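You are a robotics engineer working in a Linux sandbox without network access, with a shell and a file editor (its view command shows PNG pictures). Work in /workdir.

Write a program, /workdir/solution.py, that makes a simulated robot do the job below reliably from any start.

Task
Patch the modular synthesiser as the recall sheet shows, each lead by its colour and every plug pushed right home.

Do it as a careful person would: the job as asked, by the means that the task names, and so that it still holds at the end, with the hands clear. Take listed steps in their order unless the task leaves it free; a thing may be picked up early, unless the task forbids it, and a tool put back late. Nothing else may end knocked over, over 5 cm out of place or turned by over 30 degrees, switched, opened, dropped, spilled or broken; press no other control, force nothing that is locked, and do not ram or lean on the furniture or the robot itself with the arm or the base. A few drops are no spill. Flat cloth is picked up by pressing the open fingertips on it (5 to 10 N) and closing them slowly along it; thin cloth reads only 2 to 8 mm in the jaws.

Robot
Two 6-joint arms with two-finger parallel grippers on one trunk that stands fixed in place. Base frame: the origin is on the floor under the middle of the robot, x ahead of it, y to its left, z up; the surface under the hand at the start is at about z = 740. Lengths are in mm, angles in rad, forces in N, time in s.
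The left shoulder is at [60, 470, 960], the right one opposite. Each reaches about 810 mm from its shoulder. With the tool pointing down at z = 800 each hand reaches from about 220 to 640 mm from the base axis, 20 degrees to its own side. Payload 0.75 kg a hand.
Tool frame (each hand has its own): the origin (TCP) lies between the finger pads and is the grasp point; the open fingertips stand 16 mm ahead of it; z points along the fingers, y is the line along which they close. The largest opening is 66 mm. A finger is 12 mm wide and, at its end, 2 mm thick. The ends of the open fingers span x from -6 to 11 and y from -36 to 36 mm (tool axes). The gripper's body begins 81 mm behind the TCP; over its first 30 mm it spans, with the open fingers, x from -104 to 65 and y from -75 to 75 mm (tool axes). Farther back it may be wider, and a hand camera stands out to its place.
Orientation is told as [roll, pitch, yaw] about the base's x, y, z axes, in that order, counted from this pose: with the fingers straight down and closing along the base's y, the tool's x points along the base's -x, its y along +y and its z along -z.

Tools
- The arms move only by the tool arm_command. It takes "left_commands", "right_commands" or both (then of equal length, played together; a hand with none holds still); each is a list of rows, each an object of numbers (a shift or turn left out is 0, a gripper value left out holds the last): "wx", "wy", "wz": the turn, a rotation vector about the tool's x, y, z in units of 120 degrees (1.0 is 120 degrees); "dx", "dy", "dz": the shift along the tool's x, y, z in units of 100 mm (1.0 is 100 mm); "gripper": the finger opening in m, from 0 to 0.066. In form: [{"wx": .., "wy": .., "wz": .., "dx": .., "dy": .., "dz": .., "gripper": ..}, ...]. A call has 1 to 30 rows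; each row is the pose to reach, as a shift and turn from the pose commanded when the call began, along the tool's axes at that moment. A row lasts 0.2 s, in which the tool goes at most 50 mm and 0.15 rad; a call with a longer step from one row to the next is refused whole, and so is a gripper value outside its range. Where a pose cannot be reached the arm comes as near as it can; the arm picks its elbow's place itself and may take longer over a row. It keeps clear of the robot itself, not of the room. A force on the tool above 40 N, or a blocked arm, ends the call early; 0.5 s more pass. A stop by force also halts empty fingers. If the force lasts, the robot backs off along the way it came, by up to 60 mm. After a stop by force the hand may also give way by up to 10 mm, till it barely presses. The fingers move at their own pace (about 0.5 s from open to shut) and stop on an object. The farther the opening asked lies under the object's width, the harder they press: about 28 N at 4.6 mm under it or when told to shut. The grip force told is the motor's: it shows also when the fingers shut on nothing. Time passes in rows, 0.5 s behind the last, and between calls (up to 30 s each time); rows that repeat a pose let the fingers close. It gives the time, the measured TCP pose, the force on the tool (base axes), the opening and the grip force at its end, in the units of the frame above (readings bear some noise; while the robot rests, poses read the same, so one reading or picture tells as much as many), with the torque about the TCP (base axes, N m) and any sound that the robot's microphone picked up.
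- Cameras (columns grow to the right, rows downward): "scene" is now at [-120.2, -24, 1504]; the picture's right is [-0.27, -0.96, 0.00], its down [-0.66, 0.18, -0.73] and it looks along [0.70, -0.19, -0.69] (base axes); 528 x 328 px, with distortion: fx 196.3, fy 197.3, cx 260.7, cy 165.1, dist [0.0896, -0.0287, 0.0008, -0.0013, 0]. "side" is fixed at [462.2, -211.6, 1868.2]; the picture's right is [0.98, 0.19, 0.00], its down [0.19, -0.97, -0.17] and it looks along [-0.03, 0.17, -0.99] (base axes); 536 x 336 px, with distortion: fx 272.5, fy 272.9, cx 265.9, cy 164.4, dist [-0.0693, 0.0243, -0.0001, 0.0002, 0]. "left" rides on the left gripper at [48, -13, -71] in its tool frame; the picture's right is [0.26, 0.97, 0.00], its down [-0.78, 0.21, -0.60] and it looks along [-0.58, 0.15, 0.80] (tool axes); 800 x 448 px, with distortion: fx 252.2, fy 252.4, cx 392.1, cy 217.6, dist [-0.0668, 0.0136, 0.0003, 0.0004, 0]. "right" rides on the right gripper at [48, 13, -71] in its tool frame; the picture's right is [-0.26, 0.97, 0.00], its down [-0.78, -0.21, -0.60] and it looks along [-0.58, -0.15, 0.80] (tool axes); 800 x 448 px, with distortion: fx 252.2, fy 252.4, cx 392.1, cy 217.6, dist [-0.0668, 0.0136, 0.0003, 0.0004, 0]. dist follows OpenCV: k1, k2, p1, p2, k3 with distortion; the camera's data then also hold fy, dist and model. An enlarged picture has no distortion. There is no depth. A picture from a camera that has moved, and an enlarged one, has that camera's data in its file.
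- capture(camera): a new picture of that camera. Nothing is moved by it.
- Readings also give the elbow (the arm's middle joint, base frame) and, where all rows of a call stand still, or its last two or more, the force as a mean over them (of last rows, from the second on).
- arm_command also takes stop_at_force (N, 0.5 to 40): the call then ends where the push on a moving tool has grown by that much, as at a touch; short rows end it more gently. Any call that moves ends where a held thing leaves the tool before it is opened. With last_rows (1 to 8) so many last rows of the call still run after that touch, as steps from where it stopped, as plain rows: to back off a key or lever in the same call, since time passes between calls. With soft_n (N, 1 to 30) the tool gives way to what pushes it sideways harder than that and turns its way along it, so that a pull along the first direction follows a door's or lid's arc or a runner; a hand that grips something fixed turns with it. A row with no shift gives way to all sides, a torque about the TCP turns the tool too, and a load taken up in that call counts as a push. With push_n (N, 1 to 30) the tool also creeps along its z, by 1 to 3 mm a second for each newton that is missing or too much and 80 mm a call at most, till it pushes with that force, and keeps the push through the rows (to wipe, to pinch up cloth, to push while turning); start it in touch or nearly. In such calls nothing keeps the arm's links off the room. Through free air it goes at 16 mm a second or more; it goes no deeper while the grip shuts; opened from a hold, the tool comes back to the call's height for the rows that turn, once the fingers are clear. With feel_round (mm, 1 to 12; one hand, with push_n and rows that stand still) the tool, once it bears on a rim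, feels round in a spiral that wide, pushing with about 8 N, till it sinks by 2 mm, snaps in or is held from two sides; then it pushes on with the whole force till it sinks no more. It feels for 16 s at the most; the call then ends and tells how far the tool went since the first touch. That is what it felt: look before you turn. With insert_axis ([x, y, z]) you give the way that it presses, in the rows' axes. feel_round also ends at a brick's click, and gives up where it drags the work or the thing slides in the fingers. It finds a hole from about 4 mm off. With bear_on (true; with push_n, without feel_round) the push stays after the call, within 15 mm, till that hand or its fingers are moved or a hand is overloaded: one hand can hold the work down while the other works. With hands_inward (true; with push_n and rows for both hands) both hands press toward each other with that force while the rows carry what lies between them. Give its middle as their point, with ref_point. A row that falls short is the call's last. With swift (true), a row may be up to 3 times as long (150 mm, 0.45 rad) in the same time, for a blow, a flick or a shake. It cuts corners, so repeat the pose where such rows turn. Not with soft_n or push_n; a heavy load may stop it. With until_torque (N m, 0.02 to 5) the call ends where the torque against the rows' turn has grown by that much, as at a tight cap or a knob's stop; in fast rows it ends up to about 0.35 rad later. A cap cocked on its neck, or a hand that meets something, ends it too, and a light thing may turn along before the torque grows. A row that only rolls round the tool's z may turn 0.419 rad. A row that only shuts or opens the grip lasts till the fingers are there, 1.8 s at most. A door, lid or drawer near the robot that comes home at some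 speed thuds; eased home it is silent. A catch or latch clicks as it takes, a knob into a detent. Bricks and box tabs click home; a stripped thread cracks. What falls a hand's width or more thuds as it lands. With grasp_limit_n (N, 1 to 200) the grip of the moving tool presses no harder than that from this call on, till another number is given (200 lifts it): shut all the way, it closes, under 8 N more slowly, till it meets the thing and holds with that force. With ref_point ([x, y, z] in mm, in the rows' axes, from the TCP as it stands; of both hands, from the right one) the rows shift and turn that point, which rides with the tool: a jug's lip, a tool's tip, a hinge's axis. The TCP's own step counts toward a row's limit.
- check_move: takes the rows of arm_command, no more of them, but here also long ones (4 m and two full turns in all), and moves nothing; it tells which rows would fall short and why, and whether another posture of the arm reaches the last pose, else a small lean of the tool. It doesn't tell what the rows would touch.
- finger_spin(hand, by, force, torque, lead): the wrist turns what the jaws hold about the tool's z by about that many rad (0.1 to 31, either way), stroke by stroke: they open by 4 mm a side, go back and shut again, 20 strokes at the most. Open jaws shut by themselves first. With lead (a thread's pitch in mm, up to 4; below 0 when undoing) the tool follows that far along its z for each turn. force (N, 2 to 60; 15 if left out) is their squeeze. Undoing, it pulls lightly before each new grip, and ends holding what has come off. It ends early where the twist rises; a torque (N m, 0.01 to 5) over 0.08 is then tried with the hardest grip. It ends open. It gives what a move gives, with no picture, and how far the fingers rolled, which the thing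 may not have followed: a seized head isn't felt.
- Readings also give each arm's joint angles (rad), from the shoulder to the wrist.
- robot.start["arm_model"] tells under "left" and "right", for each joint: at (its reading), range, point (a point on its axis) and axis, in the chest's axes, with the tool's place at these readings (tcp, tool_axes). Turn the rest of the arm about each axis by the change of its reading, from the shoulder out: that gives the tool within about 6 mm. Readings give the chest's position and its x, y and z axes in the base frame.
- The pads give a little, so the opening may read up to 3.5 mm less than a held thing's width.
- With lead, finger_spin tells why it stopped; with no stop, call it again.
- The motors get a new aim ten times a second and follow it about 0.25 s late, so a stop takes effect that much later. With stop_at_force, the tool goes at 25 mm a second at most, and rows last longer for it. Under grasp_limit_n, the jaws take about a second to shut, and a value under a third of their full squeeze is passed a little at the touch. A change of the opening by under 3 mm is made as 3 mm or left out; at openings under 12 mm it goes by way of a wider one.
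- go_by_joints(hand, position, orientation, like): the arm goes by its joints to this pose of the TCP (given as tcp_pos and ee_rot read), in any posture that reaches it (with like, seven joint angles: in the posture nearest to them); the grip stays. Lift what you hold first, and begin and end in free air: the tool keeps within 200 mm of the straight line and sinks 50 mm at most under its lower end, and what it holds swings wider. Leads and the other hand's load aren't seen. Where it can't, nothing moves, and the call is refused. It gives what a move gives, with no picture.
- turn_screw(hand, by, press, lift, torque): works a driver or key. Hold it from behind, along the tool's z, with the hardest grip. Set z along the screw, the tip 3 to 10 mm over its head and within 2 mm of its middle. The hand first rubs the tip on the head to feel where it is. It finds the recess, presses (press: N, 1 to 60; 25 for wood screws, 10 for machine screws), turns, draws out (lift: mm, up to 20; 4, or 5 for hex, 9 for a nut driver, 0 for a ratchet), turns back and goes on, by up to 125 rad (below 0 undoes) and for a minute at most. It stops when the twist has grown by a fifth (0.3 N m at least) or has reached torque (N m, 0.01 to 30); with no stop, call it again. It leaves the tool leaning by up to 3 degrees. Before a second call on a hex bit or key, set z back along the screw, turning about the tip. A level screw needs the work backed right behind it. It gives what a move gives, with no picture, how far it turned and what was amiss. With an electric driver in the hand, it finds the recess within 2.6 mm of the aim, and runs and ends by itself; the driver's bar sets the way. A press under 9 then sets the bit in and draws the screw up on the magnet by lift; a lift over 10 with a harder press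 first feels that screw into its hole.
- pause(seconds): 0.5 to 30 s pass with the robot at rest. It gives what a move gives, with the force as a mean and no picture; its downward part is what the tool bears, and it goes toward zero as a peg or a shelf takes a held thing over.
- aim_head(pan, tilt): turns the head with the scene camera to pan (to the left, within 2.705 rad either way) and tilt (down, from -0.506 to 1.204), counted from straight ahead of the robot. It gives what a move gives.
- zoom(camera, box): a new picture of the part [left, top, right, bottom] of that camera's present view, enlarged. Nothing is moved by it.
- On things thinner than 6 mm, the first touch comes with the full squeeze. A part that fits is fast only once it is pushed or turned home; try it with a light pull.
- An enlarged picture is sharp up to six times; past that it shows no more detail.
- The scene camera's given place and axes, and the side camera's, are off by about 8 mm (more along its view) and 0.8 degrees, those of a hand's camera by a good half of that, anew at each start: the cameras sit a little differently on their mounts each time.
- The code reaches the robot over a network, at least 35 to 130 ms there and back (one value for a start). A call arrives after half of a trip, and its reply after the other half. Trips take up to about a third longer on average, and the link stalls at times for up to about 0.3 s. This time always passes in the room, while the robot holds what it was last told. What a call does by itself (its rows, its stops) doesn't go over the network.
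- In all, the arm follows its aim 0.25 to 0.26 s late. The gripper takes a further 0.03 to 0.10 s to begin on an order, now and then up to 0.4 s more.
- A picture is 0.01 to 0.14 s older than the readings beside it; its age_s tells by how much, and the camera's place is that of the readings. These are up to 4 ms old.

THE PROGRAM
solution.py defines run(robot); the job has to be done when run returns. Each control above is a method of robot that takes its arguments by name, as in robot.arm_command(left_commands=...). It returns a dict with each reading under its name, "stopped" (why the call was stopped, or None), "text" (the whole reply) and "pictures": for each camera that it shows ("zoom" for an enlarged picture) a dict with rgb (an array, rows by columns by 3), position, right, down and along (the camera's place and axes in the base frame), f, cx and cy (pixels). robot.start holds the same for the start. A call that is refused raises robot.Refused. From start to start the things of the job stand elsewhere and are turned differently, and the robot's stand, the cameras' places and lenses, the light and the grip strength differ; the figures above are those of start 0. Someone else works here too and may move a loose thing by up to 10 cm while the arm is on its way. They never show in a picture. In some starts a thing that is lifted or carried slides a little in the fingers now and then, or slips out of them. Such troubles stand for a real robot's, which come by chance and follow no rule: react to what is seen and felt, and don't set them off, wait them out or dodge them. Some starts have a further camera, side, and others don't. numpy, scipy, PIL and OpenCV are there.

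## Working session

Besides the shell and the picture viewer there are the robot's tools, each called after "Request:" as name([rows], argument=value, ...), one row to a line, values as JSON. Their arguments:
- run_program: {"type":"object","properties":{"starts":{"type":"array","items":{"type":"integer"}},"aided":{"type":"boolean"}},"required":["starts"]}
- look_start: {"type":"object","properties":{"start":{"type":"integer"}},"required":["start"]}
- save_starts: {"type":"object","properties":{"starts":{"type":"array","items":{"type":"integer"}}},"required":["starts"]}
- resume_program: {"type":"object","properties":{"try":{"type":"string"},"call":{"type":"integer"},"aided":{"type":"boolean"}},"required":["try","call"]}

Start 0 reads:
t: 0.0
left_tcp_pos: [335.8, 107.2, 973.9]
left_ee_rot: [0.018, 0.014, -0.005]
left_contact_force: [-0.1, -0.8, 0.8]
left_moment: [0.02, 0.03, 0.02]
left_finger_gap: 66.0
left_grip_force: 0.0
left_joint angles: [0.92, 0.368, 0.0, 1.354, 0.002, 1.443, 0.915]
left_elbow: [159.0, 339.9, 1218.9]
right_tcp_pos: [330.2, -123.3, 1034.2]
right_ee_rot: [-0.017, 0.014, 0.005]
right_contact_force: [-0.5, -1.0, -0.3]
right_moment: [0.01, -0.01, -0.05]
right_finger_gap: 66.0
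right_grip_force: 0.1
right_joint angles: [0.908, 0.295, 0.0, 1.262, 0.002, 1.607, 0.902]
right_elbow: [149.0, -355.9, 1230.1]
chest position: [0.0, -0.1, 959.8]
chest axes: [[1.0, -0.0002, 0.0], [0.0002, 1.0, 0.0], [0.0, 0.0, 1.0]]
head pan, tilt: [-0.271, 0.759]
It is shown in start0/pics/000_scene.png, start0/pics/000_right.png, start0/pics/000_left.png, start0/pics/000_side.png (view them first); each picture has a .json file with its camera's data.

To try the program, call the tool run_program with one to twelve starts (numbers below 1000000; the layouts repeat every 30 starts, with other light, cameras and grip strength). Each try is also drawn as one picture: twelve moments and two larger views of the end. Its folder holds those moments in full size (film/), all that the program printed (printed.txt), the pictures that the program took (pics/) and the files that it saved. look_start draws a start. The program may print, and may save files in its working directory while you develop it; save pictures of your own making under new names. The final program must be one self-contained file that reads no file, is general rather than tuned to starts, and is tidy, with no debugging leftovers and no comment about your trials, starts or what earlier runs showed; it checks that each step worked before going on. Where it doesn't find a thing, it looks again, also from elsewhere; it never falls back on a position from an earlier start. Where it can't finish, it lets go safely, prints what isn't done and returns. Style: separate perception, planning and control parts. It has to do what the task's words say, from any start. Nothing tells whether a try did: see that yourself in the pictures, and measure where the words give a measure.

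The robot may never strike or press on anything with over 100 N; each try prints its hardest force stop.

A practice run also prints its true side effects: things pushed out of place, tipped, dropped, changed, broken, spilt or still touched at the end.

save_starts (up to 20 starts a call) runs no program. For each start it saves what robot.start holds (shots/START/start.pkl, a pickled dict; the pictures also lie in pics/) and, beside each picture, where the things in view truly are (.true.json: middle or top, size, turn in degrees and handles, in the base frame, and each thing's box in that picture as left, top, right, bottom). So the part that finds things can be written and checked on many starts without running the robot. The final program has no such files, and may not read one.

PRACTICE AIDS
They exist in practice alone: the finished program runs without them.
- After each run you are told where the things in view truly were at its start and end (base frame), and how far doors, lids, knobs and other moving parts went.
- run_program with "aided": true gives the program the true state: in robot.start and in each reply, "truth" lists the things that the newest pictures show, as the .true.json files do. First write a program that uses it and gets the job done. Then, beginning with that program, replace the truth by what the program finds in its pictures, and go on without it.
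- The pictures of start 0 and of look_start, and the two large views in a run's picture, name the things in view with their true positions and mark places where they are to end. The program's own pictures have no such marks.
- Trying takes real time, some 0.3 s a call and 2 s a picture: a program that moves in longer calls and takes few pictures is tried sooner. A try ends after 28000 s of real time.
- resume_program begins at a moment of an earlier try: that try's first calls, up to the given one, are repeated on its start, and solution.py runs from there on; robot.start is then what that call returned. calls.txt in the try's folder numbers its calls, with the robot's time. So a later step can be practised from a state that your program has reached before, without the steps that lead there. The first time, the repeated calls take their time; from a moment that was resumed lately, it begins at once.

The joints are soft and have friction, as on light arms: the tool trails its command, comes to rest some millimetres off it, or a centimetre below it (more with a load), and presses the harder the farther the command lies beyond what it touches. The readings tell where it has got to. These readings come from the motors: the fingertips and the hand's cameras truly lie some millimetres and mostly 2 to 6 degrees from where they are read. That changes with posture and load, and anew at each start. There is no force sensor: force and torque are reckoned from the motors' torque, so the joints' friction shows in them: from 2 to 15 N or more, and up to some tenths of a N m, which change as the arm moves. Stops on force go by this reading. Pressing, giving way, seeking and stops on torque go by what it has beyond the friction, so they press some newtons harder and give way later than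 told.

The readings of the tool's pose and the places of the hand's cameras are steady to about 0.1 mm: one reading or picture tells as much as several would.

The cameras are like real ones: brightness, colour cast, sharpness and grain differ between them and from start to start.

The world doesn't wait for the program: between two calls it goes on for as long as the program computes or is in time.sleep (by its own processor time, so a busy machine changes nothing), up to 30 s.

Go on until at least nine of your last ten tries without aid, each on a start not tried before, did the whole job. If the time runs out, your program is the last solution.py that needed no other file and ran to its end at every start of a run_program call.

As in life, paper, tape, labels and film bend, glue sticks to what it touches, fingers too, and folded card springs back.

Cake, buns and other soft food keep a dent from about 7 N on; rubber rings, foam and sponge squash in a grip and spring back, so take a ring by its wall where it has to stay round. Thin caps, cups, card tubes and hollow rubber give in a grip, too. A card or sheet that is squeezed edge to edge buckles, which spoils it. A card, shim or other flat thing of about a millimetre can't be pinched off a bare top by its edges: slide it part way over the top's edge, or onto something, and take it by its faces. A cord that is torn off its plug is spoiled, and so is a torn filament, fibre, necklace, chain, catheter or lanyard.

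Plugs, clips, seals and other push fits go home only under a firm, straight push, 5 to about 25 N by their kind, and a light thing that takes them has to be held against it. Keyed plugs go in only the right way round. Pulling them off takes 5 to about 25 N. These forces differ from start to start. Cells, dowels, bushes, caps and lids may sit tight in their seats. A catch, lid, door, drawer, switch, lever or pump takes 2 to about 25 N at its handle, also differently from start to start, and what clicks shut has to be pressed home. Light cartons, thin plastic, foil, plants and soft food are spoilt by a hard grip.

```bash
cd /workdir; ls -laR . | head -50; cat start0/pics/*.json; nproc; free -g; python3 -c "import cv2, scipy, numpy; print(cv2.__version__, scipy.__version__, numpy.__version__)"
```

```text
.:
total 16
drwxr-xr-x  4 agent agent 4096 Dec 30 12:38 .
drwxr-xr-x 22 root  root  4096 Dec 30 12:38 ..
drwxr-xr-x  2 agent agent 4096 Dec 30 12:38 pics
drwxr-xr-x  3 agent agent 4096 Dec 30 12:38 start0

./pics:
total 8
drwxr-xr-x 2 agent agent 4096 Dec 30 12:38 .
drwxr-xr-x 4 agent agent 4096 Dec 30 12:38 ..

./start0:
total 12
drwxr-xr-x 3 agent agent 4096 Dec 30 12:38 .
drwxr-xr-x 4 agent agent 4096 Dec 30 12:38 ..
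drwxr-xr-x 2 agent agent 4096 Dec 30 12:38 pics

./start0/pics:
total 1616
drwxr-xr-x 2 agent agent   4096 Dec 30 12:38 .
drwxr-xr-x 3 agent agent   4096 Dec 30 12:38 ..
-rw-r--r-- 1 agent agent    271 Jan  1  1970 000_left.json
-rw-r--r-- 1 agent agent 513427 Jan  1  1970 000_left.png
-rw-r--r-- 1 agent agent    276 Jan  1  1970 000_right.json
-rw-r--r-- 1 agent agent 568458 Jan  1  1970 000_right.png
-rw-r--r-- 1 agent agent    277 Jan  1  1970 000_scene.json
-rw-r--r-- 1 agent agent 284919 Jan  1  1970 000_scene.png
-rw-r--r-- 1 agent agent    275 Jan  1  1970 000_side.json
-rw-r--r-- 1 agent agent 254363 Jan  1  1970 000_side.png
{"position": [287.8, 93.3, 1045.3], "right": [-0.2513, 0.9677, 0.0194], "down": [0.785, 0.192, 0.5889], "along": [0.5662, 0.1633, -0.8079], "f": 252.2, "cx": 392.1, "cy": 217.6, "fy": 252.4, "dist": [-0.0668, 0.0136, 0.0003, 0.0004, 0], "model": "radial", "age_s": 0.023}{"position": [283.0, -109.8, 1105.3], "right": [0.251, 0.9678, -0.0204], "down": [0.7857, -0.1913, 0.5883], "along": [0.5654, -0.1637, -0.8084], "f": 252.2, "cx": 392.1, "cy": 217.6, "fy": 252.4, "dist": [-0.0668, 0.0136, 0.0003, 0.0004, 0], "model": "radial", "age_s": 0.026}{"position": [-120.2, -24.0, 1504.0], "right": [-0.2671, -0.9637, 0.0], "down": [-0.6631, 0.1838, -0.7256], "along": [0.6992, -0.1938, -0.6881], "f": 196.3, "cx": 260.7, "cy": 165.1, "fy": 197.3, "dist": [0.0896, -0.0287, 0.0008, -0.0013, 0], "model": "radial", "age_s": 0.016}{"position": [462.2, -211.6, 1868.2], "right": [0.9817, 0.1904, 0.0], "down": [0.1876, -0.9675, -0.1692], "along": [-0.0322, 0.1661, -0.9856], "f": 272.5, "cx": 265.9, "cy": 164.4, "fy": 272.9, "dist": [-0.0693, 0.0243, -0.0001, 0.0002, 0], "model": "radial", "age_s": 0.086}2
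               total        used        free      shared  buff/cache   available
Mem:               3           0           3           0           0           3
Swap:              0           0           0
4.12.0 1.16.1 2.3.5
```

View /workdir/start0/pics/000_scene.png

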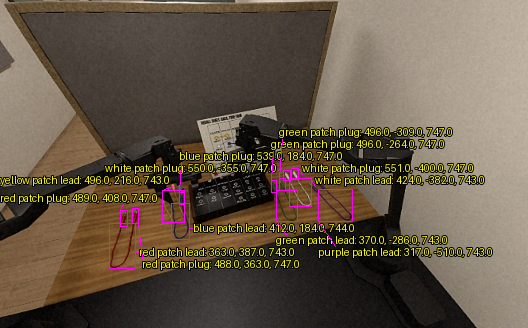

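View /workdir/start0/pics/000_right.png

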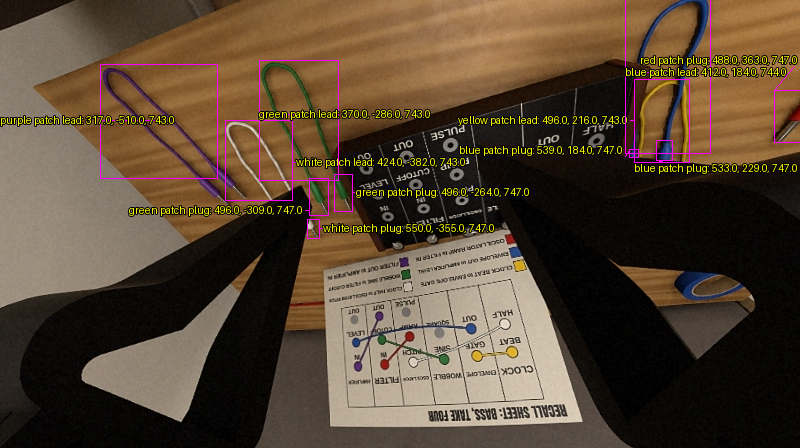

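View /workdir/start0/pics/000_left.png

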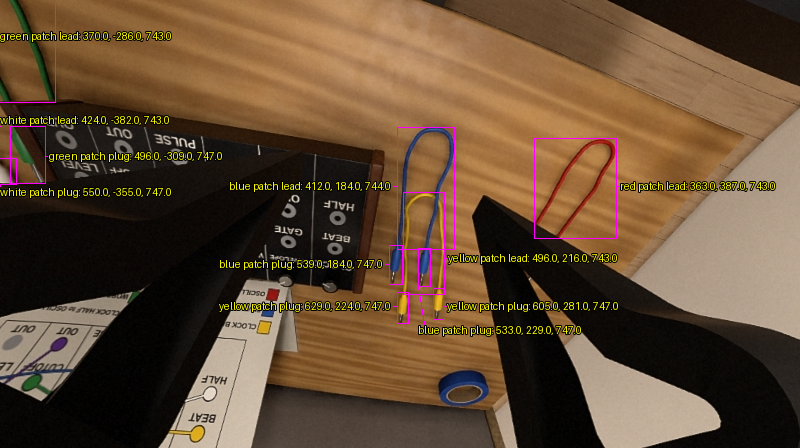

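View /workdir/start0/pics/000_side.png

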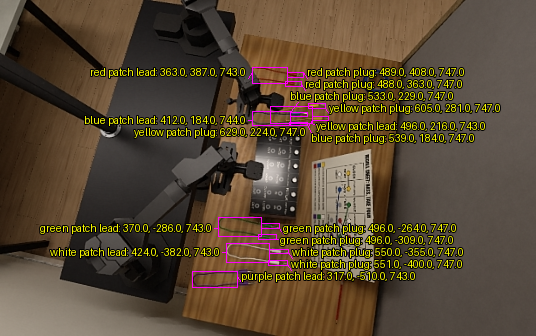

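Request:
save_starts(starts=[0,1,2,3,4,5,6,7,8,9,10,11,12,13,14,15,16,17,18,19])

```text
shots/0: start.pkl, pics/000_scene.true.json, pics/000_right.true.json, pics/000_left.true.json, pics/000_side.true.json
shots/1: start.pkl, pics/000_scene.true.json, pics/000_right.true.json, pics/000_left.true.json, pics/000_side.true.json
shots/2: start.pkl, pics/000_scene.true.json, pics/000_right.true.json, pics/000_left.true.json, pics/000_side.true.json
shots/3: start.pkl, pics/000_scene.true.json, pics/000_right.true.json, pics/000_left.true.json, pics/000_side.true.json
shots/4: start.pkl, pics/000_scene.true.json, pics/000_right.true.json, pics/000_left.true.json, pics/000_side.true.json
shots/5: start.pkl, pics/000_scene.true.json, pics/000_right.true.json, pics/000_left.true.json, pics/000_side.true.json
shots/6: start.pkl, pics/000_scene.true.json, pics/000_right.true.json, pics/000_left.true.json, pics/000_side.true.json
shots/7: start.pkl, pics/000_scene.true.json, pics/000_right.true.json, pics/000_left.true.json, pics/000_side.true.json
shots/8: start.pkl, pics/000_scene.true.json, pics/000_right.true.json, pics/000_left.true.json, pics/000_side.true.json
shots/9: start.pkl, pics/000_scene.true.json, pics/000_right.true.json, pics/000_left.true.json, pics/000_side.true.json
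shots/10: start.pkl, pics/000_scene.true.json, pics/000_right.true.json, pics/000_left.true.json, pics/000_side.true.json
shots/11: start.pkl, pics/000_scene.true.json, pics/000_right.true.json, pics/000_left.true.json, pics/000_side.true.json
shots/12: start.pkl, pics/000_scene.true.json, pics/000_right.true.json, pics/000_left.true.json, pics/000_side.true.json
shots/13: start.pkl, pics/000_scene.true.json, pics/000_right.true.json, pics/000_left.true.json, pics/000_side.true.json
shots/14: start.pkl, pics/000_scene.true.json, pics/000_right.true.json, pics/000_left.true.json, pics/000_side.true.json
shots/15: start.pkl, pics/000_scene.true.json, pics/000_right.true.json, pics/000_left.true.json, pics/000_side.true.json
shots/16: start.pkl, pics/000_scene.true.json, pics/000_right.true.json, pics/000_left.true.json, pics/000_side.true.json
shots/17: start.pkl, pics/000_scene.true.json, pics/000_right.true.json, pics/000_left.true.json, pics/000_side.true.json
shots/18: start.pkl, pics/000_scene.true.json, pics/000_right.true.json, pics/000_left.true.json, pics/000_side.true.json
shots/19: start.pkl, pics/000_scene.true.json, pics/000_right.true.json, pics/000_left.true.json, pics/000_side.true.json
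```

Request:
save_starts(starts=[20,21,22,23,24,25,26,27,28,29])

```text
shots/20: start.pkl, pics/000_scene.true.json, pics/000_right.true.json, pics/000_left.true.json, pics/000_side.true.json
shots/21: start.pkl, pics/000_scene.true.json, pics/000_right.true.json, pics/000_left.true.json, pics/000_side.true.json
shots/22: start.pkl, pics/000_scene.true.json, pics/000_right.true.json, pics/000_left.true.json, pics/000_side.true.json
shots/23: start.pkl, pics/000_scene.true.json, pics/000_right.true.json, pics/000_left.true.json, pics/000_side.true.json
shots/24: start.pkl, pics/000_scene.true.json, pics/000_right.true.json, pics/000_left.true.json, pics/000_side.true.json
shots/25: start.pkl, pics/000_scene.true.json, pics/000_right.true.json, pics/000_left.true.json, pics/000_side.true.json
shots/26: start.pkl, pics/000_scene.true.json, pics/000_right.true.json, pics/000_left.true.json, pics/000_side.true.json
shots/27: start.pkl, pics/000_scene.true.json, pics/000_right.true.json, pics/000_left.true.json, pics/000_side.true.json
shots/28: start.pkl, pics/000_scene.true.json, pics/000_right.true.json, pics/000_left.true.json, pics/000_side.true.json
shots/29: start.pkl, pics/000_scene.true.json, pics/000_right.true.json, pics/000_left.true.json, pics/000_side.true.json
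```

```bash
cd /workdir; ls -R shots/0; cat shots/0/pics/000_side.true.json; echo; python3 -c "
import pickle
s=pickle.load(open('shots/0/start.pkl','rb'))
for k,v in s.items():
    if k=='pictures':
        for c,p in v.items(): print(c,{a:(b.shape if hasattr(b,'shape') and a=='rgb' else b) for a,b in p.items()})
    else: print(k,':',v)
"
```

```text
shots/0:
pics
start.pkl

shots/0/pics:
000_left.json
000_left.png
000_left.true.json
000_right.json
000_right.png
000_right.true.json
000_scene.json
000_scene.png
000_scene.true.json
000_side.json
000_side.png
000_side.true.json
{"time_s": 0.0, "things": [{"name": "yellow patch lead", "centre": [496.0, 216.0, 743.0], "corners": [[595.0, 217.0, 746.0], [571.0, 270.0, 746.0], [416.0, 204.0, 742.0], [428.0, 176.0, 742.0]], "top_z": 746.0, "box": [270, 106, 312, 123]}, {"name": "yellow patch plug", "centre": [605.0, 281.0, 747.0], "size": [14.0, 14.0, 75.0], "yaw": 108.0, "tilt": 90, "foot_top_z": [737.0, 756.0], "box": [308, 103, 325, 108]}, {"name": "yellow patch plug", "centre": [629.0, 224.0, 747.0], "size": [14.0, 14.0, 75.0], "yaw": 102.0, "tilt": 90, "foot_top_z": [737.0, 756.0], "box": [312, 116, 328, 120]}, {"name": "white patch lead", "centre": [424.0, -382.0, 743.0], "corners": [[515.0, -401.0, 746.0], [514.0, -356.0, 746.0], [354.0, -366.0, 742.0], [348.0, -400.0, 742.0]], "top_z": 746.0, "box": [226, 243, 269, 262]}, {"name": "white patch plug", "centre": [550.0, -355.0, 747.0], "size": [14.0, 14.0, 75.0], "yaw": 92.0, "tilt": 90, "foot_top_z": [737.0, 756.0], "box": [269, 249, 288, 253]}, {"name": "white patch plug", "centre": [551.0, -400.0, 747.0], "size": [14.0, 14.0, 75.0], "yaw": 92.0, "tilt": 90, "foot_top_z": [737.0, 756.0], "box": [268, 260, 287, 265]}, {"name": "blue patch lead", "centre": [412.0, 184.0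, 744.0], "corners": [[504.0, 179.0, 746.0], [498.0, 221.0, 747.0], [337.0, 194.0, 744.0], [342.0, 159.0, 742.0]], "top_z": 747.0, "box": [252, 111, 290, 125]}, {"name": "blue patch plug", "centre": [533.0, 229.0, 747.0], "size": [14.0, 14.0, 75.0], "yaw": 101.0, "tilt": 89, "foot_top_z": [737.0, 757.0], "box": [290, 112, 307, 116]}, {"name": "blue patch plug", "centre": [539.0, 184.0, 747.0], "size": [14.0, 14.0, 75.0], "yaw": 99.0, "tilt": 90, "foot_top_z": [737.0, 756.0], "box": [289, 122, 307, 125]}, {"name": "green patch lead", "centre": [370.0, -286.0, 743.0], "corners": [[460.0, -309.0, 746.0], [461.0, -264.0, 746.0], [301.0, -267.0, 742.0], [293.0, -301.0, 742.0]], "top_z": 746.0, "box": [218, 217, 261, 236]}, {"name": "green patch plug", "centre": [496.0, -264.0, 747.0], "size": [14.0, 14.0, 75.0], "yaw": 89.0, "tilt": 90, "foot_top_z": [737.0, 756.0], "box": [261, 223, 279, 228]}, {"name": "green patch plug", "centre": [496.0, -309.0, 747.0], "size": [14.0, 14.0, 75.0], "yaw": 89.0, "tilt": 90, "foot_top_z": [737.0, 756.0], "box": [258, 234, 276, 239]}, {"name": "red patch lead", "centre": [363.0, 387.0, 743.0], "corners": [[453.0, 363.0, 746.0], [453.0, 408.0, 746.0], [292.0, 406.0, 742.0], [292.0, 370.0, 742.0]], "top_z": 746.0, "box": [252, 67, 287, 83]}, {"name": "red patch plug", "centre": [489.0, 408.0, 747.0], "size": [14.0, 14.0, 75.0], "yaw": 89.0, "tilt": 90, "foot_top_z": [737.0, 756.0], "box": [287, 72, 303, 77]}, {"name": "red patch plug", "centre": [488.0, 363.0, 747.0], "size": [14.0, 14.0, 75.0], "yaw": 89.0, "tilt": 90, "foot_top_z": [737.0, 756.0], "box": [285, 81, 301, 86]}, {"name": "purple patch lead", "centre": [317.0, -510.0, 743.0], "corners": [[411.0, -509.0, 746.0], [399.0, -466.0, 746.0], [237.0, -513.0, 742.0], [249.0, -546.0, 742.0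]], "top_z": 746.0, "box": [192, 271, 237, 287]}]}
stopped : None
text : t: 0.0
left_tcp_pos: [335.8, 107.2, 973.9]
left_ee_rot: [0.018, 0.014, -0.005]
left_contact_force: [-0.1, -0.8, 0.8]
left_moment: [0.02, 0.03, 0.02]
left_finger_gap: 66.0
left_grip_force: 0.0
left_joint angles: [0.92, 0.368, 0.0, 1.354, 0.002, 1.443, 0.915]
left_elbow: [159.0, 339.9, 1218.9]
right_tcp_pos: [330.2, -123.3, 1034.2]
right_ee_rot: [-0.017, 0.014, 0.005]
right_contact_force: [-0.5, -1.0, -0.3]
right_moment: [0.01, -0.01, -0.05]
right_finger_gap: 66.0
right_grip_force: 0.1
right_joint angles: [0.908, 0.295, 0.0, 1.262, 0.002, 1.607, 0.902]
right_elbow: [149.0, -355.9, 1230.1]
chest position: [0.0, -0.1, 959.8]
chest axes: [[1.0, -0.0002, 0.0], [0.0002, 1.0, 0.0], [0.0, 0.0, 1.0]]
head pan, tilt: [-0.271, 0.759]
t : 0.0
left_tcp_pos : [335.8, 107.2, 973.9]
left_ee_rot : [0.018, 0.014, -0.005]
left_contact_force : [-0.1, -0.8, 0.8]
left_moment : [0.02, 0.03, 0.02]
left_finger_gap : 66.0
left_grip_force : 0.0
left_joint angles : [0.92, 0.368, 0.0, 1.354, 0.002, 1.443, 0.915]
left_elbow : [159.0, 339.9, 1218.9]
right_tcp_pos : [330.2, -123.3, 1034.2]
right_ee_rot : [-0.017, 0.014, 0.005]
right_contact_force : [-0.5, -1.0, -0.3]
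right_moment : [0.01, -0.01, -0.05]
right_finger_gap : 66.0
right_grip_force : 0.1
right_joint angles : [0.908, 0.295, 0.0, 1.262, 0.002, 1.607, 0.902]
right_elbow : [149.0, -355.9, 1230.1]
chest position : [0.0, -0.1, 959.8]
chest axes : [[1.0, -0.0002, 0.0], [0.0002, 1.0, 0.0], [0.0, 0.0, 1.0]]
head pan, tilt : [-0.271, 0.759]
scene {'position': array([-120.2,  -24. , 1504. ]), 'right': array([-0.2671, -0.9637,  0.    ]), 'down': array([-0.6631,  0.1838, -0.7256]), 'along': array([ 0.6992, -0.1938, -0.6881]), 'f': 196.3, 'cx': 260.7, 'cy': 165.1, 'fy': 197.3, 'dist': array([ 0.0896, -0.0287,  0.0008, -0.0013,  0.    ]), 'model': 'radial', 'age_s': 0.016, 'rgb': (328, 528, 3)}
right {'position': array([ 283. , -109.8, 1105.3]), 'right': array([ 0.251 ,  0.9678, -0.0204]), 'down': array([ 0.7857, -0.1913,  0.5883]), 'along': array([ 0.5654, -0.1637, -0.8084]), 'f': 252.2, 'cx': 392.1, 'cy': 217.6, 'fy': 252.4, 'dist': array([-0.0668,  0.0136,  0.0003,  0.0004,  0.    ]), 'model': 'radial', 'age_s': 0.026, 'rgb': (448, 800, 3)}
left {'position': array([ 287.8,   93.3, 1045.3]), 'right': array([-0.2513,  0.9677,  0.0194]), 'down': array([0.785 , 0.192 , 0.5889]), 'along': array([ 0.5662,  0.1633, -0.8079]), 'f': 252.2, 'cx': 392.1, 'cy': 217.6, 'fy': 252.4, 'dist': array([-0.0668,  0.0136,  0.0003,  0.0004,  0.    ]), 'model': 'radial', 'age_s': 0.023, 'rgb': (448, 800, 3)}
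side {'position': array([ 462.2, -211.6, 1868.2]), 'right': array([0.9817, 0.1904, 0.    ]), 'down': array([ 0.1876, -0.9675, -0.1692]), 'along': array([-0.0322,  0.1661, -0.9856]), 'f': 272.5, 'cx': 265.9, 'cy': 164.4, 'fy': 272.9, 'dist': array([-0.0693,  0.0243, -0.0001,  0.0002,  0.    ]), 'model': 'radial', 'age_s': 0.086, 'rgb': (336, 536, 3)}
arm_model : {'left': {'at': [0.92031, 0.36739, 0.0, 1.35368, 0.00087, 1.44251, 0.91473], 'range': [[-3.05433, 3.05433], [-1.81514, 1.22173], [0.0, 0.0], [0.03491, 3.10669], [-3.05433, 3.05433], [-1.8326, 2.19911], [-3.05433, 3.05433]], 'point': [[60.0, 470.0, -48.1], [60.0, 470.0, 0.0], [60.0, 470.0, 0.0], [158.9, 340.0, 258.6], [278.7, 182.7, 228.6], [338.6, 104.0, 213.7], [337.1, 105.8, 108.9]], 'axis': [[0.0, 0.0, -1.0], [0.7958, 0.6056, 0.0], [0.0, 0.0, 0.0], [0.7958, 0.6056, 0.0], [-0.5988, 0.7868, 0.1498], [0.7957, 0.6057, -0.0009], [0.0141, -0.017, 0.9998]], 'slides': [False, False, False, False, False, False, False], 'tcp': [335.8, 107.4, 14.0], 'tool_axes': [[-0.9999, 0.0045, 0.0134], [0.0047, 0.9998, 0.017], [-0.0134, 0.017, -0.9998]]}, 'right': {'at': [0.90827, 0.29496, 0.0, 1.26187, 0.00175, 1.60727, 0.90268], 'range': [[-3.05433, 3.05433], [-1.81514, 1.22173], [0.0, 0.0], [0.03491, 3.10669], [-3.05433, 3.05433], [-1.8326, 2.19911], [-3.05433, 3.05433]], 'point': [[60.0, -470.0, -48.0], [60.0, -470.0, 0.0], [60.0, -470.0, 0.0], [148.7, -356.3, 269.7], [271.7, -198.6, 272.5], [333.2, -119.8, 273.9], [331.6, -121.5, 169.2]], 'axis': [[0.0, 0.0, 1.0], [-0.7885, 0.6151, 0.0], [0.0, 0.0, 0.0], [-0.7885, 0.6151, 0.0], [0.615, 0.7884, 0.0139], [-0.7885, 0.6151, 0.0018], [-0.0153, -0.0167, -0.9997]], 'slides': [False, False, False, False, False, False, False], 'tcp': [330.2, -123.1, 74.2], 'tool_axes': [[-0.9999, -0.0048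, 0.0146], [-0.0051, 0.9998, -0.0166], [-0.0146, -0.0167, -0.9998]]}}
```

```bash
cd /workdir; mkdir -p tmp; cat > tmp/m.py <<'E'
import pickle, numpy as np, cv2, json, glob
for g in range(3):
    rows=[]
    for i in range(g*10,g*10+10):
        s=pickle.load(open(f'shots/{i}/start.pkl','rb'))
        print(i, {c:p['rgb'].shape for c,p in s['pictures'].items()}, s['left_tcp_pos'], s['right_tcp_pos'], s['head pan, tilt'])
        ims=[]
        for c in ['scene','right','left']:
            im=s['pictures'][c]['rgb']
            im=cv2.resize(im,(int(im.shape[1]*330/im.shape[0]),330)) if c=='scene' else cv2.resize(im,(590,330))
            if c=='scene': im=cv2.resize(im,(530,330))
            ims.append(im)
        r=np.hstack(ims).copy(); cv2.putText(r,str(i),(5,25),0,1,(255,0,0),2)
        rows.append(r)
    cv2.imwrite(f'tmp/ov{2*g}.png',np.vstack(rows[:5])[:,:,::-1])
    cv2.imwrite(f'tmp/ov{2*g+1}.png',np.vstack(rows[5:])[:,:,::-1])
for i in range(30):
    th={}
    for f in glob.glob(f'shots/{i}/pics/*.true.json'):
        for t in json.load(open(f))['things']:
            th[(t['name'],tuple(t['centre']))]=t
    print(i, [(k[0].replace(' patch',''),[int(x) for x in k[1]], t.get('yaw')) for k,t in sorted(th.items()) if 'lead' not in k[0]])
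E
python3 tmp/m.py
```

```text
0 {'scene': (328, 528, 3), 'right': (448, 800, 3), 'left': (448, 800, 3), 'side': (336, 536, 3)} [335.8, 107.2, 973.9] [330.2, -123.3, 1034.2] [-0.271, 0.759]Traceback (most recent call last):
  File "/workdir/tmp/m.py", line 6, in <module>
    print(i, {c:p['rgb'].shape for c,p in s['pictures'].items()}, s['left_tcp_pos'], s['right_tcp_pos'], s['head pan, tilt'])
                                                                                                         ~^^^^^^^^^^^^^^^^^^
KeyError: 'head pan, tilt'
```

```bash
cd /workdir; sed -i "s/s\['head pan, tilt'\]/s.get('head pan, tilt')/" tmp/m.py; python3 tmp/m.py; python3 -c "
import pickle
s=pickle.load(open('shots/1/start.pkl','rb')); print(s['text']); print(s.keys())"
```

```text
0 {'scene': (328, 528, 3), 'right': (448, 800, 3), 'left': (448, 800, 3), 'side': (336, 536, 3)} [335.8, 107.2, 973.9] [330.2, -123.3, 1034.2] [-0.271, 0.759]
1 {'scene': (328, 528, 3), 'right': (448, 800, 3), 'left': (448, 800, 3), 'side': (336, 536, 3)} [282.9, 59.0, 1056.6] [420.2, -294.6, 1051.2] None
2 {'scene': (328, 528, 3), 'right': (448, 800, 3), 'left': (448, 800, 3), 'side': (336, 536, 3)} [319.3, 153.4, 1060.4] [334.6, -111.3, 995.2] None
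3 {'scene': (328, 528, 3), 'right': (448, 800, 3), 'left': (448, 800, 3), 'side': (336, 536, 3)} [367.9, 197.9, 1002.4] [335.0, -110.8, 974.6] None
4 {'scene': (328, 528, 3), 'right': (448, 800, 3), 'left': (448, 800, 3), 'side': (336, 536, 3)} [344.7, 76.1, 973.5] [309.9, -171.1, 1071.4] None
5 {'scene': (328, 528, 3), 'right': (448, 800, 3), 'left': (448, 800, 3), 'side': (336, 536, 3)} [341.4, 90.8, 973.5] [300.6, -185.9, 1103.1] None
6 {'scene': (328, 528, 3), 'right': (448, 800, 3), 'left': (448, 800, 3), 'side': (336, 536, 3)} [274.3, 94.6, 1079.3] [391.6, -141.8, 973.8] None
7 {'scene': (328, 528, 3), 'right': (448, 800, 3), 'left': (448, 800, 3), 'side': (336, 536, 3)} [328.1, 131.9, 1029.5] [392.6, -139.7, 973.6] None
8 {'scene': (328, 528, 3), 'right': (448, 800, 3), 'left': (448, 800, 3), 'side': (336, 536, 3)} [325.8, 138.5, 1034.0] [307.8, -174.5, 1090.6] None
9 {'scene': (328, 528, 3), 'right': (448, 800, 3), 'left': (448, 800, 3), 'side': (336, 536, 3)} [460.7, 312.7, 1003.0] [343.7, -75.9, 1012.8] None
10 {'scene': (328, 528, 3), 'right': (448, 800, 3), 'left': (448, 800, 3), 'side': (336, 536, 3)} [368.0, 198.8, 1011.7] [332.7, -114.6, 973.9] None
11 {'scene': (328, 528, 3), 'right': (448, 800, 3), 'left': (448, 800, 3), 'side': (336, 536, 3)} [325.6, 138.4, 1053.5] [429.8, -251.0, 1006.2] None
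12 {'scene': (328, 528, 3), 'right': (448, 800, 3), 'left': (448, 800, 3), 'side': (336, 536, 3)} [356.8, 217.9, 1007.1] [286.3, -31.3, 1054.7] None
13 {'scene': (328, 528, 3), 'right': (448, 800, 3), 'left': (448, 800, 3), 'side': (336, 536, 3)} [377.7, 177.0, 1005.0] [341.4, -87.7, 1035.6] None
14 {'scene': (328, 528, 3), 'right': (448, 800, 3), 'left': (448, 800, 3), 'side': (336, 536, 3)} [361.3, 261.5, 1011.6] [283.8, -48.7, 1057.6] None
15 {'scene': (328, 528, 3), 'right': (448, 800, 3), 'left': (448, 800, 3), 'side': (336, 536, 3)} [324.8, 262.5, 1043.0] [347.4, -55.1, 1005.3] None
16 {'scene': (328, 528, 3), 'right': (448, 800, 3), 'left': (448, 800, 3), 'side': (336, 536, 3)} [369.8, 193.4, 1023.7] [271.7, -99.3, 1056.5] None
17 {'scene': (328, 528, 3), 'right': (448, 800, 3), 'left': (448, 800, 3), 'side': (336, 536, 3)} [323.4, 144.0, 1024.4] [340.9, -88.3, 973.8] None
18 {'scene': (328, 528, 3), 'right': (448, 800, 3), 'left': (448, 800, 3), 'side': (336, 536, 3)} [336.6, 107.0, 994.9] [261.5, -122.8, 1067.8] None
19 {'scene': (328, 528, 3), 'right': (448, 800, 3), 'left': (448, 800, 3), 'side': (336, 536, 3)} [353.9, 223.5, 1067.4] [335.3, -108.2, 1013.6] None
20 {'scene': (328, 528, 3), 'right': (448, 800, 3), 'left': (448, 800, 3), 'side': (336, 536, 3)} [404.0, 283.5, 1045.4] [282.4, -55.8, 1038.9] None
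21 {'scene': (328, 528, 3), 'right': (448, 800, 3), 'left': (448, 800, 3), 'side': (336, 536, 3)} [282.9, 61.3, 1052.2] [262.1, -122.1, 1077.6] None
22 {'scene': (328, 528, 3), 'right': (448, 800, 3), 'left': (448, 800, 3), 'side': (336, 536, 3)} [344.5, 76.8, 972.8] [300.0, -188.7, 1097.6] None
23 {'scene': (328, 528, 3), 'right': (448, 800, 3), 'left': (448, 800, 3), 'side': (336, 536, 3)} [343.6, 693.5, 973.0] [433.9, -263.6, 994.5] None
24 {'scene': (328, 528, 3), 'right': (448, 800, 3), 'left': (448, 800, 3), 'side': (336, 536, 3)} [350.6, 227.8, 1044.4] [332.0, -119.0, 1032.9] None
25 {'scene': (328, 528, 3), 'right': (448, 800, 3), 'left': (448, 800, 3), 'side': (336, 536, 3)} [339.1, 99.5, 1014.1] [321.7, -145.7, 1040.9] None
26 {'scene': (328, 528, 3), 'right': (448, 800, 3), 'left': (448, 800, 3), 'side': (336, 536, 3)} [283.6, 58.4, 1038.5] [388.2, -296.5, 1041.2] None
27 {'scene': (328, 528, 3), 'right': (448, 800, 3), 'left': (448, 800, 3), 'side': (336, 536, 3)} [358.6, 215.6, 1057.4] [386.3, -156.0, 973.8] None
28 {'scene': (328, 528, 3), 'right': (448, 800, 3), 'left': (448, 800, 3), 'side': (336, 536, 3)} [388.4, 152.0, 973.6] [322.1, -145.7, 1048.5] None
29 {'scene': (328, 528, 3), 'right': (448, 800, 3), 'left': (448, 800, 3), 'side': (336, 536, 3)} [341.5, 88.9, 973.2] [367.6, -197.4, 1008.9] None
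0 [('blue plug', [533, 229, 747], 101.0), ('blue plug', [539, 184, 747], 99.0), ('green plug', [496, -309, 747], 89.0), ('green plug', [496, -264, 747], 89.0), ('red plug', [488, 363, 747], 89.0), ('red plug', [489, 408, 747], 89.0), ('white plug', [550, -355, 747], 92.0), ('white plug', [551, -400, 747], 92.0), ('yellow plug', [605, 281, 747], 108.0), ('yellow plug', [629, 224, 747], 102.0)]
1 [('blue plug', [443, 122, 747], 90.0), ('blue plug', [443, 167, 747], 90.0), ('green plug', [472, -369, 747], 88.0), ('green plug', [474, -324, 747], 88.0), ('red plug', [572, 173, 747], 73.0), ('red plug', [585, 216, 747], 73.0), ('white plug', [430, -411, 747], 91.0), ('white plug', [431, -456, 747], 91.0), ('yellow plug', [442, 207, 747], 85.0), ('yellow plug', [446, 253, 747], 89.0)]
2 [('blue plug', [494, 146, 747], 75.0), ('blue plug', [506, 190, 747], 75.0), ('green plug', [453, -297, 747], 85.0), ('green plug', [460, -253, 747], 81.0), ('red plug', [423, 351, 747], 75.0), ('red plug', [435, 395, 747], 75.0), ('white plug', [552, -294, 747], 62.0), ('white plug', [573, -255, 747], 62.0), ('yellow plug', [443, 257, 747], 90.0), ('yellow plug', [443, 302, 747], 90.0)]
3 [('blue plug', [434, 175, 747], 76.0), ('blue plug', [445, 218, 747], 79.0), ('green plug', [440, -318, 747], 88.0), ('green plug', [441, -273, 747], 88.0), ('red plug', [367, 393, 747], 113.0), ('red plug', [385, 352, 747], 113.0), ('white plug', [425, -357, 747], 96.0), ('white plug', [430, -402, 747], 96.0), ('yellow plug', [538, 220, 747], 92.0), ('yellow plug', [540, 175, 747], 92.0)]
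4 [('blue plug', [497, 121, 747], 87.0), ('blue plug', [499, 166, 747], 87.0), ('green plug', [662, -245, 747], 93.0), ('green plug', [664, -290, 747], 93.0), ('red plug', [545, 310, 747], 78.0), ('red plug', [555, 354, 747], 78.0), ('white plug', [514, -453, 747], 90.0), ('white plug', [514, -408, 747], 90.0), ('yellow plug', [549, 205, 747], 88.0), ('yellow plug', [550, 250, 747], 88.0)]
5 [('blue plug', [433, 128, 747], 86.0), ('blue plug', [437, 173, 747], 86.0), ('green plug', [403, -310, 747], 95.0), ('green plug', [407, -354, 747], 95.0), ('red plug', [469, 316, 747], 87.0), ('red plug', [471, 361, 747], 87.0), ('white plug', [439, -456, 747], 88.0), ('white plug', [440, -411, 747], 88.0), ('yellow plug', [454, 256, 747], 93.0), ('yellow plug', [456, 211, 747], 93.0)]
6 [('blue plug', [524, 198, 747], 93.0), ('blue plug', [526, 153, 747], 93.0), ('green plug', [495, -319, 747], 90.0), ('green plug', [495, -274, 747], 90.0), ('red plug', [546, 401, 747], 102.0), ('red plug', [555, 358, 747], 102.0), ('white plug', [499, -355, 747], 91.0), ('white plug', [500, -399, 747], 94.0), ('yellow plug', [506, 253, 747], 91.0), ('yellow plug', [506, 298, 747], 91.0)]
7 [('blue plug', [493, 172, 747], 90.0), ('blue plug', [493, 217, 747], 90.0), ('green plug', [472, -317, 747], 82.0), ('green plug', [478, -273, 747], 82.0), ('red plug', [462, 341, 747], 89.0), ('red plug', [463, 386, 747], 89.0), ('white plug', [592, -340, 747], 92.0), ('white plug', [594, -385, 747], 92.0), ('yellow plug', [524, 297, 747], 91.0), ('yellow plug', [525, 252, 747], 91.0)]
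8 [('blue plug', [480, 235, 747], 105.0), ('blue plug', [494, 183, 747], 106.0), ('green plug', [566, -291, 747], 70.0), ('green plug', [582, -249, 747], 70.0), ('red plug', [363, 400, 747], 59.0), ('red plug', [386, 439, 747], 59.0), ('white plug', [506, -361, 747], 94.0), ('white plug', [510, -406, 747], 94.0), ('yellow plug', [587, 273, 747], 106.0), ('yellow plug', [600, 230, 747], 106.0)]
9 [('blue plug', [573, 167, 747], 115.0), ('blue plug', [591, 126, 747], 115.0), ('green plug', [468, -282, 747], 90.0), ('green plug', [470, -238, 747], 86.0), ('red plug', [570, 409, 747], 89.0), ('red plug', [571, 454, 747], 89.0), ('white plug', [639, -255, 747], 90.0), ('white plug', [639, -210, 747], 90.0), ('yellow plug', [468, 311, 747], 87.0), ('yellow plug', [471, 356, 747], 87.0)]
10 [('blue plug', [551, 236, 747], 119.0), ('blue plug', [573, 197, 747], 119.0), ('green plug', [567, -197, 747], 90.0), ('green plug', [567, -152, 747], 90.0), ('red plug', [525, 446, 747], 84.0), ('red plug', [530, 490, 747], 84.0), ('white plug', [542, -353, 747], 90.0), ('white plug', [542, -308, 747], 90.0), ('yellow plug', [446, 299, 747], 82.0), ('yellow plug', [452, 344, 747], 82.0)]
11 [('blue plug', [637, 139, 747], 61.0), ('blue plug', [658, 178, 747], 61.0), ('green plug', [571, -308, 747], 84.0), ('green plug', [576, -264, 747], 84.0), ('red plug', [466, 380, 747], 59.0), ('red plug', [489, 418, 747], 59.0), ('white plug', [542, -402, 747], 90.0), ('white plug', [542, -357, 747], 90.0), ('yellow plug', [573, 304, 747], 97.0), ('yellow plug', [576, 255, 747], 91.0)]
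12 [('blue plug', [559, 271, 747], 90.0), ('blue plug', [559, 316, 747], 90.0), ('green plug', [615, -160, 747], 76.0), ('green plug', [626, -116, 747], 76.0), ('red plug', [414, 456, 747], 52.0), ('red plug', [441, 491, 747], 52.0), ('white plug', [540, -260, 747], 94.0), ('white plug', [543, -305, 747], 94.0), ('yellow plug', [592, 402, 747], 94.0), ('yellow plug', [595, 357, 747], 94.0)]
13 [('blue plug', [624, 210, 747], 66.0), ('blue plug', [641, 250, 747], 68.0), ('green plug', [536, -245, 747], -60.0), ('green plug', [545, -288, 747], -85.0), ('red plug', [486, 434, 747], 66.0), ('red plug', [504, 475, 747], 66.0), ('white plug', [435, -347, 747], 75.0), ('white plug', [443, -334, 747], 55.0), ('yellow plug', [607, 326, 747], 93.0), ('yellow plug', [616, 356, 747], 93.0)]
14 [('blue plug', [452, 327, 747], 91.0), ('blue plug', [454, 284, 747], 92.0), ('green plug', [450, -209, 747], 77.0), ('green plug', [460, -165, 747], 77.0), ('red plug', [580, 461, 747], 84.0), ('red plug', [585, 505, 747], 84.0), ('white plug', [458, -256, 747], 94.0), ('white plug', [461, -301, 747], 94.0), ('yellow plug', [571, 368, 747], 108.0), ('yellow plug', [585, 325, 747], 108.0)]
15 [('blue plug', [533, 279, 747], 85.0), ('blue plug', [537, 323, 747], 85.0), ('green plug', [581, -173, 747], 97.0), ('green plug', [587, -218, 747], 97.0), ('red plug', [650, 446, 747], 79.0), ('red plug', [658, 490, 747], 79.0), ('white plug', [617, -260, 747], 91.0), ('white plug', [618, -305, 747], 91.0), ('yellow plug', [690, 337, 747], 72.0), ('yellow plug', [704, 380, 747], 72.0)]
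16 [('blue plug', [443, 222, 747], 90.0), ('blue plug', [443, 267, 747], 90.0), ('green plug', [445, -213, 747], 104.0), ('green plug', [455, -257, 747], 104.0), ('red plug', [384, 431, 747], 77.0), ('red plug', [394, 475, 747], 77.0), ('white plug', [446, -312, 747], 91.0), ('white plug', [447, -357, 747], 91.0), ('yellow plug', [407, 356, 747], 93.0), ('yellow plug', [409, 312, 747], 93.0)]
17 [('blue plug', [487, 227, 747], 86.0), ('blue plug', [491, 272, 747], 86.0), ('green plug', [429, -215, 747], 96.0), ('green plug', [434, -259, 747], 96.0), ('red plug', [533, 335, 747], 78.0), ('red plug', [542, 379, 747], 78.0), ('white plug', [417, -353, 747], 89.0), ('white plug', [418, -308, 747], 89.0), ('yellow plug', [439, 312, 747], 88.0), ('yellow plug', [440, 357, 747], 91.0)]
18 [('blue plug', [475, 180, 747], 77.0), ('blue plug', [485, 224, 747], 77.0), ('green plug', [520, -274, 747], 95.0), ('green plug', [523, -319, 747], 95.0), ('red plug', [517, 426, 747], 109.0), ('red plug', [528, 381, 747], 108.0), ('white plug', [531, -404, 747], 89.0), ('white plug', [532, -359, 747], 89.0), ('yellow plug', [593, 256, 747], 70.0), ('yellow plug', [602, 291, 747], 71.0)]
19 [('blue plug', [431, 264, 747], 95.0), ('blue plug', [435, 219, 747], 95.0), ('green plug', [392, -211, 747], 103.0), ('green plug', [402, -255, 747], 103.0), ('red plug', [489, 470, 747], 92.0), ('red plug', [490, 425, 747], 92.0), ('white plug', [447, -351, 747], 90.0), ('white plug', [447, -306, 747], 90.0), ('yellow plug', [457, 351, 747], 93.0), ('yellow plug', [459, 306, 747], 93.0)]
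20 [('blue plug', [415, 317, 747], 117.0), ('blue plug', [435, 276, 747], 117.0), ('green plug', [585, -130, 747], 122.0), ('green plug', [603, -162, 747], 122.0), ('red plug', [510, 497, 747], 87.0), ('red plug', [512, 542, 747], 87.0), ('white plug', [596, -304, 747], 84.0), ('white plug', [603, -260, 747], 77.0), ('yellow plug', [542, 357, 747], 90.0), ('yellow plug', [542, 403, 747], 90.0)]
21 [('blue plug', [391, 179, 747], 90.0), ('blue plug', [397, 131, 747], 97.0), ('green plug', [447, -350, 747], 89.0), ('green plug', [448, -305, 747], 89.0), ('red plug', [526, 315, 747], 89.0), ('red plug', [527, 360, 747], 89.0), ('white plug', [452, -448, 747], 82.0), ('white plug', [454, -404, 747], 87.0), ('yellow plug', [527, 226, 747], 102.0), ('yellow plug', [536, 182, 747], 102.0)]
22 [('blue plug', [501, 195, 747], 105.0), ('blue plug', [514, 157, 747], 108.0), ('green plug', [513, -316, 747], 95.0), ('green plug', [517, -361, 747], 95.0), ('red plug', [458, 372, 747], 107.0), ('red plug', [470, 329, 747], 107.0), ('white plug', [513, -406, 747], 96.0), ('white plug', [518, -451, 747], 96.0), ('yellow plug', [615, 198, 747], 83.0), ('yellow plug', [620, 242, 747], 83.0)]
23 [('blue plug', [592, 122, 747], 90.0), ('blue plug', [592, 168, 747], 90.0), ('green plug', [592, -367, 747], 90.0), ('green plug', [592, -322, 747], 90.0), ('red plug', [673, 314, 747], 122.0), ('red plug', [696, 276, 747], 122.0), ('white plug', [545, -443, 747], 91.0), ('white plug', [546, -404, 747], 88.0), ('yellow plug', [568, 206, 747], 89.0), ('yellow plug', [569, 251, 747], 89.0)]
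24 [('blue plug', [488, 233, 747], 64.0), ('blue plug', [508, 279, 747], 67.0), ('green plug', [488, -233, 747], 103.0), ('green plug', [497, -275, 747], 102.0), ('red plug', [416, 400, 747], 56.0), ('red plug', [442, 438, 747], 56.0), ('white plug', [657, -335, 747], 90.0), ('white plug', [658, -290, 747], 90.0), ('yellow plug', [631, 322, 747], 100.0), ('yellow plug', [638, 278, 747], 100.0)]
25 [('blue plug', [504, 102, 747], 86.0), ('blue plug', [507, 147, 747], 86.0), ('green plug', [464, -377, 747], 89.0), ('green plug', [465, -332, 747], 89.0), ('red plug', [584, 333, 747], 57.0), ('red plug', [608, 371, 747], 57.0), ('white plug', [570, -402, 747], 91.0), ('white plug', [571, -447, 747], 91.0), ('yellow plug', [689, 149, 747], 94.0), ('yellow plug', [693, 104, 747], 94.0)]
26 [('blue plug', [554, 130, 747], 92.0), ('blue plug', [556, 85, 747], 92.0), ('green plug', [492, -418, 747], 90.0), ('green plug', [492, -373, 747], 90.0), ('red plug', [589, 281, 747], 97.0), ('red plug', [595, 237, 747], 97.0), ('white plug', [492, -503, 747], 90.0), ('white plug', [492, -458, 747], 90.0), ('yellow plug', [456, 204, 747], 93.0), ('yellow plug', [458, 159, 747], 93.0)]
27 [('blue plug', [524, 248, 747], 76.0), ('blue plug', [527, 196, 747], 83.0), ('green plug', [449, -264, 747], 87.0), ('green plug', [451, -219, 747], 87.0), ('red plug', [539, 381, 747], 114.0), ('red plug', [557, 340, 747], 113.0), ('white plug', [430, -307, 747], 95.0), ('white plug', [435, -351, 747], 95.0), ('yellow plug', [437, 352, 747], 97.0), ('yellow plug', [448, 308, 747], 83.0)]
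28 [('blue plug', [417, 278, 747], 86.0), ('blue plug', [418, 231, 747], 93.0), ('green plug', [531, -286, 747], 67.0), ('green plug', [548, -244, 747], 70.0), ('red plug', [520, 351, 747], 113.0), ('red plug', [537, 310, 747], 113.0), ('white plug', [492, -402, 747], 90.0), ('white plug', [492, -357, 747], 90.0), ('yellow plug', [588, 230, 747], 125.0), ('yellow plug', [612, 192, 747], 123.0)]
29 [('blue plug', [561, 184, 747], 100.0), ('blue plug', [569, 140, 747], 100.0), ('green plug', [525, -306, 747], 92.0), ('green plug', [526, -351, 747], 92.0), ('red plug', [614, 292, 747], 108.0), ('red plug', [627, 249, 747], 108.0), ('white plug', [561, -409, 747], 97.0), ('white plug', [567, -453, 747], 97.0), ('yellow plug', [403, 209, 747], 80.0), ('yellow plug', [414, 252, 747], 77.0)]
t: 0.0
left_tcp_pos: [282.9, 59.0, 1056.6]
left_ee_rot: [0.021, 0.011, -0.005]
left_contact_force: [-0.1, -0.3, -0.3]
left_moment: [0.0, 0.01, -0.01]
left_finger_gap: 66.1
left_grip_force: 0.1
left_joint angles: [1.073, 0.417, 0.0, 1.0, 0.0, 1.749, 1.068]
left_elbow: [143.9, 315.0, 1210.1]
right_tcp_pos: [420.2, -294.6, 1051.2]
right_ee_rot: [-0.01, 0.019, -0.007]
right_contact_force: [0.2, 0.1, -0.5]
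right_moment: [0.02, 0.0, -0.01]
right_finger_gap: 66.1
right_grip_force: 0.1
right_joint angles: [0.454, 0.154, 0.0, 1.405, 0.0, 1.606, 0.459]
right_elbow: [154.0, -424.0, 1246.7]
chest position: [-0.1, -0.0, 959.9]
chest axes: [[1.0, -0.0002, 0.0], [0.0002, 1.0, 0.0], [0.0, 0.0, 1.0]]
dict_keys(['stopped', 'text', 't', 'left_tcp_pos', 'left_ee_rot', 'left_contact_force', 'left_moment', 'left_finger_gap', 'left_grip_force', 'left_joint angles', 'left_elbow', 'right_tcp_pos', 'right_ee_rot', 'right_contact_force', 'right_moment', 'right_finger_gap', 'right_grip_force', 'right_joint angles', 'right_elbow', 'chest position', 'chest axes', 'pictures', 'arm_model'])
```

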